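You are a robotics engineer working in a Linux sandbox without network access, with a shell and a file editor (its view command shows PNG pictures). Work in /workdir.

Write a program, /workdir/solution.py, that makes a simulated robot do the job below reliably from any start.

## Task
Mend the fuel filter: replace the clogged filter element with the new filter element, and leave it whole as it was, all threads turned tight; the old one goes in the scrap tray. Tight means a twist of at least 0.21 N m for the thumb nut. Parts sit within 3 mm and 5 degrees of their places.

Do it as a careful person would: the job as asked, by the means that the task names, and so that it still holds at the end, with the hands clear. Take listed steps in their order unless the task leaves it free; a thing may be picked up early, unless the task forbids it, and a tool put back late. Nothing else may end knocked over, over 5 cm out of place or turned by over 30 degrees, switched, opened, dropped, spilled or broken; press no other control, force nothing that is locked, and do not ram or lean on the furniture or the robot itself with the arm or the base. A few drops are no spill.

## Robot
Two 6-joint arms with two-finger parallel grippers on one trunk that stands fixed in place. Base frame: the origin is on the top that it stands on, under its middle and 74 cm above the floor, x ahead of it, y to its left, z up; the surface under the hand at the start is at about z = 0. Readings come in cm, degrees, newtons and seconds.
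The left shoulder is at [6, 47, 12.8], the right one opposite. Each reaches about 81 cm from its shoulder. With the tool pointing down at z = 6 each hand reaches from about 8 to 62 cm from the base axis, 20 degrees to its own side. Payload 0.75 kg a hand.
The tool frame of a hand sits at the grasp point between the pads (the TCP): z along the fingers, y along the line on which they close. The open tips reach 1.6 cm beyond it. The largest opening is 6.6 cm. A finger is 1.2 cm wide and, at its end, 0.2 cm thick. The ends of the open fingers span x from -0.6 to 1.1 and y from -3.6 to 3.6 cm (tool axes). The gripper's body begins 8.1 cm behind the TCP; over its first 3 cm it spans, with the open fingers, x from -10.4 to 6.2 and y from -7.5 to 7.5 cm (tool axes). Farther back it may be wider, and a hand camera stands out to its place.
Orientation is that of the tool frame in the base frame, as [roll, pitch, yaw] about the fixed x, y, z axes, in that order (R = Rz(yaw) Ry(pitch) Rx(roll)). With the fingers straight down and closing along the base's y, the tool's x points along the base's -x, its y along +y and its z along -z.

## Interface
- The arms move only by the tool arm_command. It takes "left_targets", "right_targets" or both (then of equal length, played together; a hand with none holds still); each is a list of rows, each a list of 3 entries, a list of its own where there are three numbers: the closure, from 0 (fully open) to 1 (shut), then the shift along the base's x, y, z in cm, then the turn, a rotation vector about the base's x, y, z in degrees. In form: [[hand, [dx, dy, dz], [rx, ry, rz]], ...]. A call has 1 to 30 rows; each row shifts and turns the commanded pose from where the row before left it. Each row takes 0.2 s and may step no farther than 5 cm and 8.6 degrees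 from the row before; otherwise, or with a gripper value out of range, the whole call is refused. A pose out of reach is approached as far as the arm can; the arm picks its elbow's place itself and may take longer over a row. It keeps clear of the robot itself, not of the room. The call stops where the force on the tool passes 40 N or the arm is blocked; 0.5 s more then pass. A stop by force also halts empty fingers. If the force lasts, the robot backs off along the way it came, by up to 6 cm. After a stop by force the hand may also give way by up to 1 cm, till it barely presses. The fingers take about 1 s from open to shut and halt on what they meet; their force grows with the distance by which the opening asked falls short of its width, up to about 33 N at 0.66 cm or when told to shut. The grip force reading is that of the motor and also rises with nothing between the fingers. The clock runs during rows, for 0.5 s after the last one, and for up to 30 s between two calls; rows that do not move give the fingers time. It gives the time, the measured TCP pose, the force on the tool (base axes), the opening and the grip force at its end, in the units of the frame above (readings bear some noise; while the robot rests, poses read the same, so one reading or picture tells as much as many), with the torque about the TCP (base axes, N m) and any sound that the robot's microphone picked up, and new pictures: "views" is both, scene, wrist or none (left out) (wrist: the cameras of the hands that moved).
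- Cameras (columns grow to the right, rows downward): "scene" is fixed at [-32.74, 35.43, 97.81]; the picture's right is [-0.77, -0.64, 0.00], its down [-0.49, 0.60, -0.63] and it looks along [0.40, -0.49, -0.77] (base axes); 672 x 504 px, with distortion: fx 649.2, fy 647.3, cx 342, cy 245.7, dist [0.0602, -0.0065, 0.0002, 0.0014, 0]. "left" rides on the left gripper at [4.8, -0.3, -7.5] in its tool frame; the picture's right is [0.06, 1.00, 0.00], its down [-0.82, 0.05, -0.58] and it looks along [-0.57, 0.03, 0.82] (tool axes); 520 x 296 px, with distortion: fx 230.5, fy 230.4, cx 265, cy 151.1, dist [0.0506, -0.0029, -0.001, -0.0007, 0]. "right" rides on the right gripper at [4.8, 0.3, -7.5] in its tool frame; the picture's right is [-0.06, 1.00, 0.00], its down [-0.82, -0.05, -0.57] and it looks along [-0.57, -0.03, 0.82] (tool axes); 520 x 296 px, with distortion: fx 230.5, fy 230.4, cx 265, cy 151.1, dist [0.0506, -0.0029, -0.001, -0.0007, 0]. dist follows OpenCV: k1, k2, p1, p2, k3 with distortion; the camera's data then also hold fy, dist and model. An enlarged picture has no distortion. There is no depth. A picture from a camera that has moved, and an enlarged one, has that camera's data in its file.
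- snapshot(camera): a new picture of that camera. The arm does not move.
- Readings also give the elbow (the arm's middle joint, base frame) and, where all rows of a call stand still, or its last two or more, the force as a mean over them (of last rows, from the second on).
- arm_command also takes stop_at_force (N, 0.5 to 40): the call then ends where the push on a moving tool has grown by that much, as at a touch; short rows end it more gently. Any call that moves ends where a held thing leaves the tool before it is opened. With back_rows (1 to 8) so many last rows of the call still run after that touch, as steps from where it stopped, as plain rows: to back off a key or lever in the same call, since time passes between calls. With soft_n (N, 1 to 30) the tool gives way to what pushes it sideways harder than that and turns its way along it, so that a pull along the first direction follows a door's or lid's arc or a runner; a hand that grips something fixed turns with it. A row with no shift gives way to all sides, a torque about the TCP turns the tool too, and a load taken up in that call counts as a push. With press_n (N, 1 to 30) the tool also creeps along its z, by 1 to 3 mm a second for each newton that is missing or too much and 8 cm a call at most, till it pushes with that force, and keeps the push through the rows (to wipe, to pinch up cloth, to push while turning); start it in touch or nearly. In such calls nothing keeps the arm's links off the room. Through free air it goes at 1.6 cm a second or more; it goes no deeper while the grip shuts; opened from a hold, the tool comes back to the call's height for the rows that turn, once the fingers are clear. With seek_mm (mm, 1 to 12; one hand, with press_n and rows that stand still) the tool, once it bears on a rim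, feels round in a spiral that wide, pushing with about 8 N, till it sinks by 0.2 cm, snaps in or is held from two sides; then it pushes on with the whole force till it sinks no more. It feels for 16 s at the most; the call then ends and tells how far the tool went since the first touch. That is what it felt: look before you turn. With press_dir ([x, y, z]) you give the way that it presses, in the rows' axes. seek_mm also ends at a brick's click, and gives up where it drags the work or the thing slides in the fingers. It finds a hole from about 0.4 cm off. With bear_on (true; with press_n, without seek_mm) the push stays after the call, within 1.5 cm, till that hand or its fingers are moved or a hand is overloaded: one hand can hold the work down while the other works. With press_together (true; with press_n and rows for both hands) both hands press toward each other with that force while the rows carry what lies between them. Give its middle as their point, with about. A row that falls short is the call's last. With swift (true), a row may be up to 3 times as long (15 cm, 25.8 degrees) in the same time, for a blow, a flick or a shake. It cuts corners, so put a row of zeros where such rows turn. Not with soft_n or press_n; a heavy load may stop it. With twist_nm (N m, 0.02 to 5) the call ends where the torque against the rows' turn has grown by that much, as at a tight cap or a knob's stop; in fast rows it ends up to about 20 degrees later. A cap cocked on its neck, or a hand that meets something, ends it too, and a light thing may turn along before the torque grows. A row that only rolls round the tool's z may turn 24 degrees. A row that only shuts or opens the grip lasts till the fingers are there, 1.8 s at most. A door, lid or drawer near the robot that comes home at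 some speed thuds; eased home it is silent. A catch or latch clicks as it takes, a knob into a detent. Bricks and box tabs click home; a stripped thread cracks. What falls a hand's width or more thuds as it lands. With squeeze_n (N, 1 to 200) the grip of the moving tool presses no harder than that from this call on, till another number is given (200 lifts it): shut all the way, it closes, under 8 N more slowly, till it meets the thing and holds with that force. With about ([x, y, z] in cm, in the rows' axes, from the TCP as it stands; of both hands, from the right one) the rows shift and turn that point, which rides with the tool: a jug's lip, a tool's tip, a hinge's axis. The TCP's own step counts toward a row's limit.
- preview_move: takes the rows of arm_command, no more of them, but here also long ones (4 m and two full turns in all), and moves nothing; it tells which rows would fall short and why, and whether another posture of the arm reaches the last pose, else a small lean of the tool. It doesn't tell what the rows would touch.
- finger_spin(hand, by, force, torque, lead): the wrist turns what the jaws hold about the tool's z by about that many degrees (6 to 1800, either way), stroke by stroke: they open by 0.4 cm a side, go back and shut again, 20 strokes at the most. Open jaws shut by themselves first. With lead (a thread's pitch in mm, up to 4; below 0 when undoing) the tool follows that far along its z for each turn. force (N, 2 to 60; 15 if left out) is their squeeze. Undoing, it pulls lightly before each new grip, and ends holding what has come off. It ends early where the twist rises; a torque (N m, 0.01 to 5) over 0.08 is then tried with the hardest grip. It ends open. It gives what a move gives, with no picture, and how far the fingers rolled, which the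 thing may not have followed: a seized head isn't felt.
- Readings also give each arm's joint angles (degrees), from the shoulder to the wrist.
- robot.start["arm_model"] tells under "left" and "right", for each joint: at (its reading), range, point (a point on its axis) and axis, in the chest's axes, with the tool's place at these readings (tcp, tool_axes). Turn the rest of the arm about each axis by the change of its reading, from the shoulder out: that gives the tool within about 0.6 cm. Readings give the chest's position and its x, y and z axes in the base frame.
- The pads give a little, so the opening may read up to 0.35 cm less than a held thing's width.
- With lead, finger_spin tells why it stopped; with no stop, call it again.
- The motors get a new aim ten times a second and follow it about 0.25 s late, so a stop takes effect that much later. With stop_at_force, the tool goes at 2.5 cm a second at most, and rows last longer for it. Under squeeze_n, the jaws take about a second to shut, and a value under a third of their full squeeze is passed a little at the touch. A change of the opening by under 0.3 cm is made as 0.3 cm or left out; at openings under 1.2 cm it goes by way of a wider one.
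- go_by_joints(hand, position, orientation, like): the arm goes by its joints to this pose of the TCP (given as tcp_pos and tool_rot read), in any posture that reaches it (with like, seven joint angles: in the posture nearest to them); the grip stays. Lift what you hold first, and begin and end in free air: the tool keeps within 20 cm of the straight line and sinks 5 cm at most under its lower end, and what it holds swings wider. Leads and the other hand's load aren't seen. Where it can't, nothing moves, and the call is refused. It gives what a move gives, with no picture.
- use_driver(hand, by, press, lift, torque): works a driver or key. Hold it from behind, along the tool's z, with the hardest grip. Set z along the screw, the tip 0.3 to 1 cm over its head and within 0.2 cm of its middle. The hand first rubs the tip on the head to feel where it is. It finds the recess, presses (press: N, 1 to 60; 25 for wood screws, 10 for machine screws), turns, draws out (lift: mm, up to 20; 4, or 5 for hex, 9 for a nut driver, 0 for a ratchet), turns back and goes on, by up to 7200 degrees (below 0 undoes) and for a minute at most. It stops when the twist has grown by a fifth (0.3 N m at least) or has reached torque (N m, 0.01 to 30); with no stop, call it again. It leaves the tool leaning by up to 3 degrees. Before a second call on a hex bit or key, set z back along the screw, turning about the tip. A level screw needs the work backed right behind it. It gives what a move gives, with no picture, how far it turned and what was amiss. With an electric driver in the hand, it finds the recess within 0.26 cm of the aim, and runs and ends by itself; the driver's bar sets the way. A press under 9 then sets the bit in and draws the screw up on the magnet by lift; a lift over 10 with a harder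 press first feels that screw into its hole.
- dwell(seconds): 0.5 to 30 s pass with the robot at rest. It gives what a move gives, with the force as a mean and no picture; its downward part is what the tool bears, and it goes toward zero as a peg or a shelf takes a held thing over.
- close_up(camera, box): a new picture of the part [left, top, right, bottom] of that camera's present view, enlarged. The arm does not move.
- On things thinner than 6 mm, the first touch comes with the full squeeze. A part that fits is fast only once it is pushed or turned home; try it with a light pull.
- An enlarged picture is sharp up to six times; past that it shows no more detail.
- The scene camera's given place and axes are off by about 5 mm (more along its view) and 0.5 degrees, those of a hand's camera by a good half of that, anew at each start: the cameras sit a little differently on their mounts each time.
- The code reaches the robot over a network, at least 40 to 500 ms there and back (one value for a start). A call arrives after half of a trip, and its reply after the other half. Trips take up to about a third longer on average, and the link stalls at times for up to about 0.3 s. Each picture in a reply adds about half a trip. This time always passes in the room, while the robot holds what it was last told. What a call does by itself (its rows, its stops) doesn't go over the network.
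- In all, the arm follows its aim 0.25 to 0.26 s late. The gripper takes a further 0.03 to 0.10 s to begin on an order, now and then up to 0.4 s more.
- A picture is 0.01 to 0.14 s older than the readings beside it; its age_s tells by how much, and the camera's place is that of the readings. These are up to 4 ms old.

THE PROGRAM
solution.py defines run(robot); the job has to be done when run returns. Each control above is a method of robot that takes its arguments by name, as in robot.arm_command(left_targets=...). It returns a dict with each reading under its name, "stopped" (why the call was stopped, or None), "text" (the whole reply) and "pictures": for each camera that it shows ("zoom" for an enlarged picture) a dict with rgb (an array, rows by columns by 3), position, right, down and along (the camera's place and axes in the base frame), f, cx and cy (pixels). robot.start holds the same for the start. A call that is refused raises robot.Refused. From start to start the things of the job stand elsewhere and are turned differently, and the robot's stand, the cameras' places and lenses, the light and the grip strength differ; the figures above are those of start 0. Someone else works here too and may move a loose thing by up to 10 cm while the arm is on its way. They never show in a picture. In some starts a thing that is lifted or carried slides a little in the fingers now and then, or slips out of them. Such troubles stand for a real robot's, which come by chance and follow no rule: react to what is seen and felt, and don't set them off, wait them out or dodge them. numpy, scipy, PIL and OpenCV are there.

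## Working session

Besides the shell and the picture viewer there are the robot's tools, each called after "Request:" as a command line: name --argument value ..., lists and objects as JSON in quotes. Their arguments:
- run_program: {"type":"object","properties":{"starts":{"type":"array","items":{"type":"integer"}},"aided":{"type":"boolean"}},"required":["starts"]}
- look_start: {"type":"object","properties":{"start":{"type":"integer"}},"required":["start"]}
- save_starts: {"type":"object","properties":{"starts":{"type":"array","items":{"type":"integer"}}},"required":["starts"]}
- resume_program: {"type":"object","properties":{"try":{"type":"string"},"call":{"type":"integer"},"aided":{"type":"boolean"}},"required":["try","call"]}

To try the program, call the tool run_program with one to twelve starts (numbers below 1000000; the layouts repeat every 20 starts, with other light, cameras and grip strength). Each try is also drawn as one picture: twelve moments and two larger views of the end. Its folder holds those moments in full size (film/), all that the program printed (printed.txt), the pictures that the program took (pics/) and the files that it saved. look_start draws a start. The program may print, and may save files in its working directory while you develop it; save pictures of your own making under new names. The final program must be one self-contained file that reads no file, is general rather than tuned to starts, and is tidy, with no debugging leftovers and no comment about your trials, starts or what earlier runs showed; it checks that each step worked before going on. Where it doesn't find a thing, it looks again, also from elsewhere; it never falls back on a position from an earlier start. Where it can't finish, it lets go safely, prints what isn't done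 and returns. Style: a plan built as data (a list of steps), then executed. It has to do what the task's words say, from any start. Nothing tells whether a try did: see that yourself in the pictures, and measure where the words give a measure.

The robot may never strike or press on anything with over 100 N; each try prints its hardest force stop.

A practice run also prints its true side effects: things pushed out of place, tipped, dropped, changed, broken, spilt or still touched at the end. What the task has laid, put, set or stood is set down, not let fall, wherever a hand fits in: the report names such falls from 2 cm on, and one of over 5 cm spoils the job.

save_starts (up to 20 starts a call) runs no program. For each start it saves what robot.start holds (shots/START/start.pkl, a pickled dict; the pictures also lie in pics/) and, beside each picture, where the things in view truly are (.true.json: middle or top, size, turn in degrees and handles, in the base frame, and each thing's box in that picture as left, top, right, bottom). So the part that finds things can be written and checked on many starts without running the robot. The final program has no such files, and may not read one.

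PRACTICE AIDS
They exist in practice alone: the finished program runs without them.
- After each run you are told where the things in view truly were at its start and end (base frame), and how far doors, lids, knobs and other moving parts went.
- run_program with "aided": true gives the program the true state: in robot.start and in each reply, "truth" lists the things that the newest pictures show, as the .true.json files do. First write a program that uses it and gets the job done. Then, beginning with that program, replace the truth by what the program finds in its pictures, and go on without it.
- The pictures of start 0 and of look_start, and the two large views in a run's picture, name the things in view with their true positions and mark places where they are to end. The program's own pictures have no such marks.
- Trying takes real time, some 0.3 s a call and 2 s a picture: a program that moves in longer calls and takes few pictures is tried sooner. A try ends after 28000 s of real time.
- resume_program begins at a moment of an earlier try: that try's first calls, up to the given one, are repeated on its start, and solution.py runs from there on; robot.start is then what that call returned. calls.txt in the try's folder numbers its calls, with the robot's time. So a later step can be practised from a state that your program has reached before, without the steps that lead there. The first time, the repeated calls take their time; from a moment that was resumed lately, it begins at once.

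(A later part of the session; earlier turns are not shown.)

```bash
cd /workdir && grep -h "down\|over" runs/017_start9/log.txt runs/019_start9/log.txt | cut -c1-150 | awk 'NR<=15 || (NR>=30 && NR<=44) || NR>=53' | sed 's/  */ /g'; grep -v "{\|None" runs/020_start9/log.txt | cut -c1-150 | sed 's/  */ /g' | head -75
```

```text
[163s #12] over [ 30.05 -27.95 3.77] z [-0.03 -0.07] [-0.2 0.3 -0.2] [-0.04 0.03 0.04] 3.06 10.5
[164s #13] down 3.5 [ 30.08 -28.07 3.45] z [ 0.02 -0.03] [ 0.1 0.9 -0.1] [-0.03 0.07 0.05] 3.06 9.8
[164s #14] down 3.2 [ 30.08 -28. 3.09] z [0.08 0.02] [0.9 0.1 0.5] [0.01 0.03 0.02] 3.06 10.0
[165s #15] down 2.9 [ 30.11 -27.93 2.74] z [ 0.06 -0.02] [ 0. -0.4 5.3] [-0.06 0.02 0.05] 3.06 9.7
[166s #16] down 2.6 [ 30.12 -27.91 2.67] z [0.23 0.13] [-0.3 -1. 8.7] [-0.01 0.1 -0.07] 3.09 10.2
[167s #17] down 2.3 [ 30.14 -27.9 2.56] z [0.26 0.13] [-0.8 -1.5 10. ] [-0.04 0.09 -0.01] 3.06 9.5
[168s #18] down 2.0 [ 30.16 -27.86 2.31] z [0.41 0.28] [-1.1 -1.8 9.7] [-0.04 0.11 0.04] 3.09 10.2
[170s #19] down 1.7 [ 30.17 -27.86 2.08] z [0.57 0.38] [-0.5 -2.1 10.1] [-0.01 0.12 0.01] 3.09 9.9
[204s #43] {'name': 'filter cover', 'centre': [26.9, -15.1, 19.8], 'size': [7.4, 7.4, 5.8], 'yaw': -90.0, 'tilt': 1, 'foot_top_z': [16.8, 22.8]}
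[212s #48] down 7.2 [ 27.03 -38.01 7.14] z [-0.29 -0.14] [0.8 0. 0. ] [-0.03 0.04 0.04] 3.12 32.8
[213s #49] down 6.9 [ 27.01 -38. 6.77] z [-0.35 -0.12] [ 0.8 0.9 -0.4] [-0.01 0.02 0.02] 3.12 33.3
[214s #50] down 6.6 [ 27.08 -37.97 6.43] z [-0.29 -0.09] [0.4 0.2 0.8] [-0.07 0.04 0.01] 3.12 32.6
[215s #51] down 6.3 [ 27.12 -37.89 6.43] z [-0.09 0.17] [ 0.8 0.4 -1.1] [-0.01 0.07 0.01] 3.12 32.9
[216s #52] down 6.0 [ 27.08 -38.06 6.01] z [-0.19 -0.2 ] [ 0.2 -0.2 2.4] [ 0.09 0.03 -0.02] 3.12 32.9
[217s #53] down 5.7 [ 27.13 -38.05 5.93] z [-0.15 -0.22] [-2.2 -4.1 13.9] [-0.06 0.19 0.08] 3.12 33.5
[345s #12] down 16.0 [ 27.32 -14.68 16.05] z [0.02 0.17] j6 -0.48 [0.9 2.4 0.1] [-0.01 0.06 0. ] 5.28 32.8
[346s #13] down 15.0 [ 27.32 -14.62 14.57] z [-0.33 -0.28] j6 -0.51 [-0.1 0.1 -0.2] [0.04 0.03 0.01] 5.28 33.7
[347s #14] down 14.0 [ 27.37 -14.59 13.6 ] z [-0.34 -0.29] j6 -0.5 [-0.5 -0.2 0.6] [-0.01 0.03 -0.04] 5.28 32.4
[348s #15] down 13.0 [ 27.36 -14.68 12.82] z [-0.09 -0.09] j6 -0.81 [ 1.5 2.8 -0.6] [ 0.01 0. -0.02] 5.28 33.3
[349s #16] down 12.6 [ 27.37 -14.65 12.67] z [0.15 0.28] j6 -0.82 [ 0.6 1.9 -0.3] [-0.03 0.05 0. ] 5.28 33.0
[350s #17] down 12.3 [ 27.37 -14.7 12.03] z [-0.1 -0.14] j6 -0.84 [0.7 0.6 0.8] [-0.05 -0.02 -0.05] 5.28 33.2
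[351s #18] down 12.0 [ 27.37 -14.71 11.8 ] z [-0.07 -0.09] j6 -0.85 [0.7 1.5 0.3] [ 0.03 -0.03 -0.03] 5.28 33.5
[352s #19] down 11.7 [ 27.42 -14.62 11.55] z [-0.08 -0.07] j6 -0.8 [0.1 0.2 1.2] [ 0. 0.02 -0.03] 5.28 32.8
[353s #20] down 11.4 [ 27.42 -14.6 11.43] z [-0.01 0.08] j6 -0.86 [ 1.5 2.8 -0.8] [ 0.04 -0.03 -0.02] 5.28 33.2
[354s #21] down 11.1 [ 27.4 -14.59 11.34] z [0.08 0.24] j6 -0.85 [ 0.7 1.7 -0.9] [ 0.02 -0.01 -0.01] 5.28 33.3
[355s #22] down 10.8 [ 27.43 -14.6 10.52] z [-0.05 0. ] j6 -0.88 [1. 1.8 0.7] [ 0.05 -0.03 0.02] 5.28 33.2
[356s #23] down 10.5 [ 27.45 -14.59 10.44] z [0.02 0.11] j6 -0.89 [ 1.7 3. -0.9] [0.05 0. 0.04] 5.28 32.9
[356s #24] down 10.2 [ 27.44 -14.59 10.39] z [0.06 0.17] j6 -0.89 [1.5 2.8 1.6] [-0.01 0.05 0.02] 5.28 33.0
[358s #25] down 9.9 [ 27.47 -14.57 10.35] z [0.28 0.37] j6 -0.87 [-0.5 -2.3 13.5] [-0.02 0.28 0.08] 5.28 32.1
[398s #49] {'name': 'filter cover', 'centre': [27.0, -14.9, 17.9], 'size': [7.4, 7.4, 5.8], 'yaw': -89.0, 'tilt': 0, 'foot_top_z': [15.0, 20.8]}
[408s #58] down 16.3 [ 27.32 -14.71 16.28] z [0.12 0.3 ] j6 -0.79 [ 0.6 0.8 -0.7] [-0.01 0. 0.05] 3.12 33.1
[409s #59] down 16.0 [ 27.38 -14.61 15.99] z [0.12 0.33] j6 -0.75 [0.4 0.2 0.1] [-0.05 0.03 0.01] 3.12 32.6
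[410s #60] down 15.7 [ 27.34 -14.69 15.62] z [0.11 0.3 ] j6 -0.76 [ 1.5 -0.3 -0.2] [-0.03 -0.01 0.03] 3.12 32.7
[411s #61] down 15.4 [ 27.31 -14.73 15.38] z [0.14 0.32] j6 -0.76 [ 0.3 0.5 -1. ] [-0.03 -0.01 0. ] 3.12 32.9
[412s #62] down 15.1 [ 27.32 -14.73 15.11] z [0.15 0.33] j6 -0.77 [-0.1 -0.1 -1.1] [-0.03 0.02 0.06] 3.12 32.7
[412s #63] down 14.8 [ 27.3 -14.69 14.87] z [0.16 0.37] j6 -0.76 [-0.7 0.8 -0.5] [-0.02 0.01 0.03] 3.12 33.5
[414s #64] down 14.5 [ 27.29 -14.7 14.53] z [0.17 0.4 ] j6 -0.76 [ 0.5 0.3 -0.4] [ 0. -0.01 0.04] 3.12 33.2
[414s #65] down 14.2 [ 27.3 -14.77 14.14] z [0.14 0.13] j6 -0.61 [-0.1 -0.2 -0.4] [-0.01 -0.01 0.03] 3.12 33.1
[415s #66] down 13.9 [ 27.33 -14.74 13.89] z [0.14 0.15] j6 -0.57 [-0.2 -0.3 -1.1] [0. 0.02 0. ] 3.12 32.8
[416s #67] down 13.6 [ 27.33 -14.69 13.53] z [0.15 0.18] j6 -0.57 [ 0.6 0.7 -1.1] [-0.05 0.04 0.04] 3.12 33.8
[417s #68] down 13.3 [ 27.39 -14.64 13.2 ] z [0.04 0.03] j6 -0.59 [-1. -0.2 0. ] [-0.04 0.04 0.01] 3.12 32.7
[418s #69] down 13.0 [ 27.35 -14.76 12.83] z [ 0.03 -0. ] j6 -0.61 [ 0.6 0.9 -0.9] [0. 0.02 0.01] 3.12 33.6
[419s #70] down 12.7 [ 27.36 -14.73 12.72] z [0.11 0.14] j6 -0.57 [-1.2 0.1 4.9] [-0.16 -0.06 -0.01] 3.12 32.5
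[420s #71] down 12.4 [ 27.38 -14.71 12.71] z [0.19 0.25] j6 -0.58 [-2.9 -1.5 11.5] [-0.16 0.1 -0.01] 3.12 33.2
[420s #72] {'name': 'filter cover', 'centre': [27.0, -15.0, 9.7], 'size': [7.4, 7.4, 5.8], 'yaw': -90.0, 'tilt': 0, 'foot_top_z': [6.8, 12.6]}
[424s #75] {'name': 'filter cover', 'centre': [27.0, -15.0, 9.7], 'size': [7.4, 7.4, 5.8], 'yaw': -90.0, 'tilt': 0, 'foot_top_z': [6.8, 12.6]}
[461s #93] over [ 27.34 -14.79 17.03] z [-0.04 -0.07] j6 -140.78 [-0.3 1.1 -2. ] [ 0.03 0.03 -0.01] 3.03 33.1
[462s #1] down 16.7 [ 27.43 -14.63 17.08] z [0.31 0.4 ] j6 -140.77 [0.6 0.7 0.8] [-0.01 0. -0.02] 3.03 33.7
[464s #2] down 16.5 [ 27.48 -14.57 16.91] z [0.46 0.63] j6 -140.79 [0.8 1.2 0.1] [-0.04 -0.02 -0.05] 3.03 32.9
[465s #3] down 16.3 [ 27.51 -14.57 16.76] z [0.45 0.6 ] j6 -140.8 [-0.7 0.1 0.2] [-0.06 -0.02 -0.07] 3.03 33.0
[466s #4] down 16.1 [ 27.58 -14.65 16.56] z [0.45 0.62] j6 -140.99 [ 0.2 0.8 -0.1] [-0.02 -0.02 -0.02] 3.03 32.7
[467s #5] down 15.9 [ 27.61 -14.67 16.49] z [0.45 0.54] j6 -141.4 [ 0.1 -0.2 -0.5] [0.03 0.02 0.04] 3.03 32.9
[468s #6] down 15.7 [ 27.59 -14.76 16.21] z [0.48 0.48] j6 -140.91 [0.5 0.7 0.5] [ 0.01 -0.01 0.03] 3.03 33.5
[470s #7] down 15.5 [ 27.55 -14.67 15.99] z [0.3 0.6] j6 -140.88 [ 0.2 -0.2 -0.3] [-0.08 -0.01 0. ] 3.03 33.3
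[471s #8] down 15.3 [ 27.54 -14.7 15.89] z [0.27 0.54] j6 -140.88 [-0.3 -1.7 7.3] [-0.16 -0.01 0.02] 3.03 32.9
[474s #11] turn [ 27.53 -14.85 15.88] z [ 0.71 -0.22] j6 -93.09 [-2.2 -3.9 7.4] [-0.01 0.05 0.1 ] 3.03 33.1
[476s #13] turn [ 27.38 -14.96 15.84] z [ 0.22 -1.12] j6 -44.81 [-3. -3.7 4. ] [ 0.13 -0.12 0.09] 3.03 32.6
[478s #15] turn [ 27.19 -14.89 15.82] z [-0.52 -1.6 ] j6 3.01 [-3. -4.6 4.6] [0.09 0.27 0.11] 3.03 33.1
[480s #17] turn [ 27.16 -14.72 15.78] z [-1.39 -1.38] j6 50.73 [-2.9 -4.7 3.4] [0.34 0.12 0.05] 3.03 33.5
[481s #19] turn [ 27.24 -14.61 15.75] z [-1.75 -0.72] j6 98.06 [-2.1 -2.6 6.6] [ 0.14 -0.02 0.07] 3.03 33.0
[483s #21] turn [ 27.34 -14.52 15.73] z [-1.32 0.16] j6 145.74 [-0.1 -1.3 5.3] [-0.08 0.09 0.08] 3.03 33.1
[485s #23] pulled [ 27.35 -14.52 15.75] z [-1.58 -0.23] j6 145.9 [ 1.4 4.9 -16.9] [ 0.2 -0.35 0.11] 3.03 33.3
[493s #28] shut [ 27.56 -14.7 15.57] z [-0.16 -0.44] j6 -138.48 [ 1.3 0.7 -0.8] [-0.03 0.02 -0.06] 3.09 32.8
[498s #29] turned 288 [ 27.42 -14.39 15.52] z [-1.55 -0.06] j6 149.52 [1.9 2.2 1.2] [0.08 0.02 0.09] 3.03 32.7
[499s #31] pulled [ 27.41 -14.49 15.79] z [-1.66 -0.32] j6 150.33 [ 3.5 7.3 -18.7] [ 0.23 -0.28 0. ] 3.03 32.7
[507s #36] shut [ 27.69 -14.64 15.42] z [-0.23 -0.23] j6 -138.79 [1.7 0.7 1.2] [-0.13 0. -0.07] 3.03 33.2
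[512s #37] turned 288 [ 27.36 -14.36 15.39] z [-1.63 -0.07] j6 149.15 [1.4 1.9 2.2] [-0.02 0.08 0.07] 3.03 33.2
[518s #42] shut [ 27.61 -14.69 15.27] z [-0.04 -0.28] j6 -138.6 [1.4 1.2 0. ] [-0.05 -0.02 -0.06] 3.06 32.6
[523s #43] turned 288 [ 27.41 -14.37 15.23] z [-1.57 -0.07] j6 149.42 [ 3.2 3.5 -1.2] [0.03 0.06 0.13] 3.03 32.9
[530s #48] shut [ 27.51 -14.67 15.21] z [-0.33 -0.47] j6 -138.48 [ 1.7 0.5 -0.1] [-0.1 0.03 -0.04] 3.03 32.7
[535s #49] turned 288 [ 27.38 -14.55 15.15] z [-1.86 -0.29] j6 149.48 [ 0.5 -0.6 2.1] [-0.1 0.05 0.07] 3.03 33.0
[542s #54] shut [ 27.56 -14.67 15.13] z [-0.1 -0.19] j6 -138.6 [1. 1.8 0.6] [-0.15 0.08 -0.01] 3.09 33.0
[546s #55] turned 288 [ 27.38 -14.47 15.08] z [-1.58 -0.29] j6 149.39 [1.2 2. 1.2] [-0.03 0.02 0.06] 3.09 32.7
[553s #60] shut [ 27.59 -14.69 14.94] z [-0.09 -0.39] j6 -138.69 [1. 0.7 1.1] [-0.19 0. -0.01] 3.03 33.1
[558s #61] turned 288 [ 27.4 -14.46 14.93] z [-1.67 -0.21] j6 149.63 [2.4 2.2 0.7] [0. 0.07 0.03] 3.03 32.8
[565s #66] shut [ 27.6 -14.65 14.91] z [-0.36 -0.48] j6 -138.79 [ 1. 2.1 -0.4] [-0.2 0.03 0.03] 3.06 32.9
[568s #67] STOPPED arm_command stopped in row 10 (right hand): the torque grew by the amount asked; the commanded pose is now the measured one
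[568s #67] turned 166 [ 26.58 -15.17 14.95] z [-2.1 -3.4] j6 26.72 [ -6.2 -10.1 6. ] [-0.12 -0.09 -0.11] 2.88 32.7
[573s #71] shut [ 27.16 -14.6 14.92] z [-3.06 -2.47] j6 -100.68 [0.7 3. 0.3] [ 0.33 -0.13 -0.08] 3.12 33.2
[574s #72] tight 4.3 [ 27.17 -14.58 14.92] z [-3.04 -2.47] j6 -96.42 [ 1.6 2.9 -0.2] [ 0.48 -0.13 0.09] 3.12 32.4
[575s #73] tight 4.6 [ 27.18 -14.56 14.92] z [-3.03 -2.43] j6 -91.77 [ 1.6 3.2 -0.3] [ 0.5 -0.17 0.12] 3.12 32.6
[576s #74] tight 4.7 [ 27.17 -14.53 14.91] z [-3.02 -2.37] j6 -87.06 [3.1 5.3 1.3] [ 0.29 -0.1 0.22] 3.12 32.8
[578s #75] tight 5.3 [ 27.13 -14.47 14.88] z [-2.95 -2.33] j6 -81.8 [ 2.5 4. -0.4] [ 0.35 -0.17 0.19] 3.09 32.6
[579s #77] tight 4.5 [ 27.15 -14.45 14.88] z [-2.88 -2.22] j6 -77.3 [2.8 3.4 0.5] [ 0.32 -0.17 0.38] 3.06 32.7
[580s #78] tight 4.9 [ 27.16 -14.43 14.88] z [-2.83 -2.13] j6 -72.4 [ 2.4 3.3 -0.6] [ 0.29 -0.17 0.49] 3.09 33.0
[582s #79] tight 5.0 [ 27.2 -14.41 14.86] z [-2.75 -2.11] j6 -67.38 [1.9 1.4 1.3] [ 0.34 -0.23 0.54] 3.09 32.7
[583s #80] tight 4.9 [ 27.25 -14.44 14.85] z [-2.6 -2.18] j6 -62.51 [2.7 3.5 1. ] [ 0.22 -0.22 0.47] 3.12 33.2
[584s #82] tight 5.1 [ 27.28 -14.48 14.86] z [-2.48 -2.26] j6 -57.38 [3.2 3.5 2.3] [ 0.23 -0.2 0.36] 3.15 32.7
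[586s #83] tight 5.6 [ 27.33 -14.55 14.87] z [-2.22 -2.22] j6 -51.81 [2.6 4. 2.3] [ 0.22 -0.24 0.23] 3.12 33.2
[587s #84] tight 5.0 [ 27.36 -14.68 14.87] z [-2.3 -2.21] j6 -46.85 [2. 2.1 1.2] [ 0.09 -0.14 0.16] 3.09 32.7
[588s #85] tight 5.0 [ 27.36 -14.58 14.85] z [-2. -1.94] j6 -41.88 [ 4.4 4.6 -0.5] [ 0.19 -0.19 0.4 ] 3.06 32.7
[589s #87] tight 4.4 [ 27.38 -14.66 14.87] z [-1.96 -2.14] j6 -37.52 [2.1 1.6 2.9] [ 0.14 -0.18 0.57] 3.06 32.8
[591s #88] tight 5.2 [ 27.38 -14.8 14.88] z [-1.9 -2.17] j6 -32.3 [ 1. -0.4 2.4] [ 0.11 -0.13 0.49] 3.09 33.3
[592s #89] tight 5.0 [ 27.34 -14.9 14.88] z [-1.95 -2.47] j6 -27.27 [-0.3 -0.9 3.4] [ 0.08 -0.12 0.43] 3.12 33.0
[593s #90] tight 5.6 [ 27.26 -15.04 14.89] z [-2.1 -2.76] j6 -21.65 [-0.2 -1.2 2.6] [-0.02 -0.02 0.2 ] 3.06 32.9
[594s #92] tight 4.6 [ 27.21 -15.17 14.91] z [-2.19 -2.96] j6 -17.01 [-1.3 -4. 2.7] [ 0.01 -0.12 0.32] 3.0 32.7
[596s #93] tight 5.0 [ 27.14 -15.26 14.91] z [-2.14 -3.11] j6 -12.01 [-2.5 -5. 3.7] [ 0.03 -0.02 0.48] 3.0 33.2
[597s #94] tight 5.6 [ 27.07 -15.24 14.91] z [-2. -3.12] j6 -6.38 [-1.5 -4.7 2. ] [-0.05 0.03 0.22] 2.97 33.4
[598s #95] tight 4.4 [ 27.11 -15.13 14.9 ] z [-1.89 -2.76] j6 -1.96 [-0.4 -3. 0.2] [0.03 0.02 0.46] 2.97 32.9
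[600s #97] tight 5.3 [ 27.03 -15.17 14.91] z [-2.05 -2.88] j6 3.3 [-4.8 -7.5 2.3] [0.1 0.1 0.21] 2.97 33.1
[601s #98] tight 4.9 [ 26.91 -15.21 14.91] z [-2.31 -3.02] j6 8.2 [-5.2 -7.1 5.5] [0.08 0. 0.36] 2.91 32.7
[602s #99] tight 4.8 [ 26.78 -15.23 14.94] z [-2.1 -3.29] j6 13.03 [-6.2 -8.2 4.5] [ 0.03 -0.04 0.5 ] 2.88 33.5
[603s #100] tight 4.9 [ 26.66 -15.28 14.95] z [-2.25 -3.42] j6 17.91 [-6.4 -9.8 5.4] [0.12 0.06 0.55] 2.85 32.7
```

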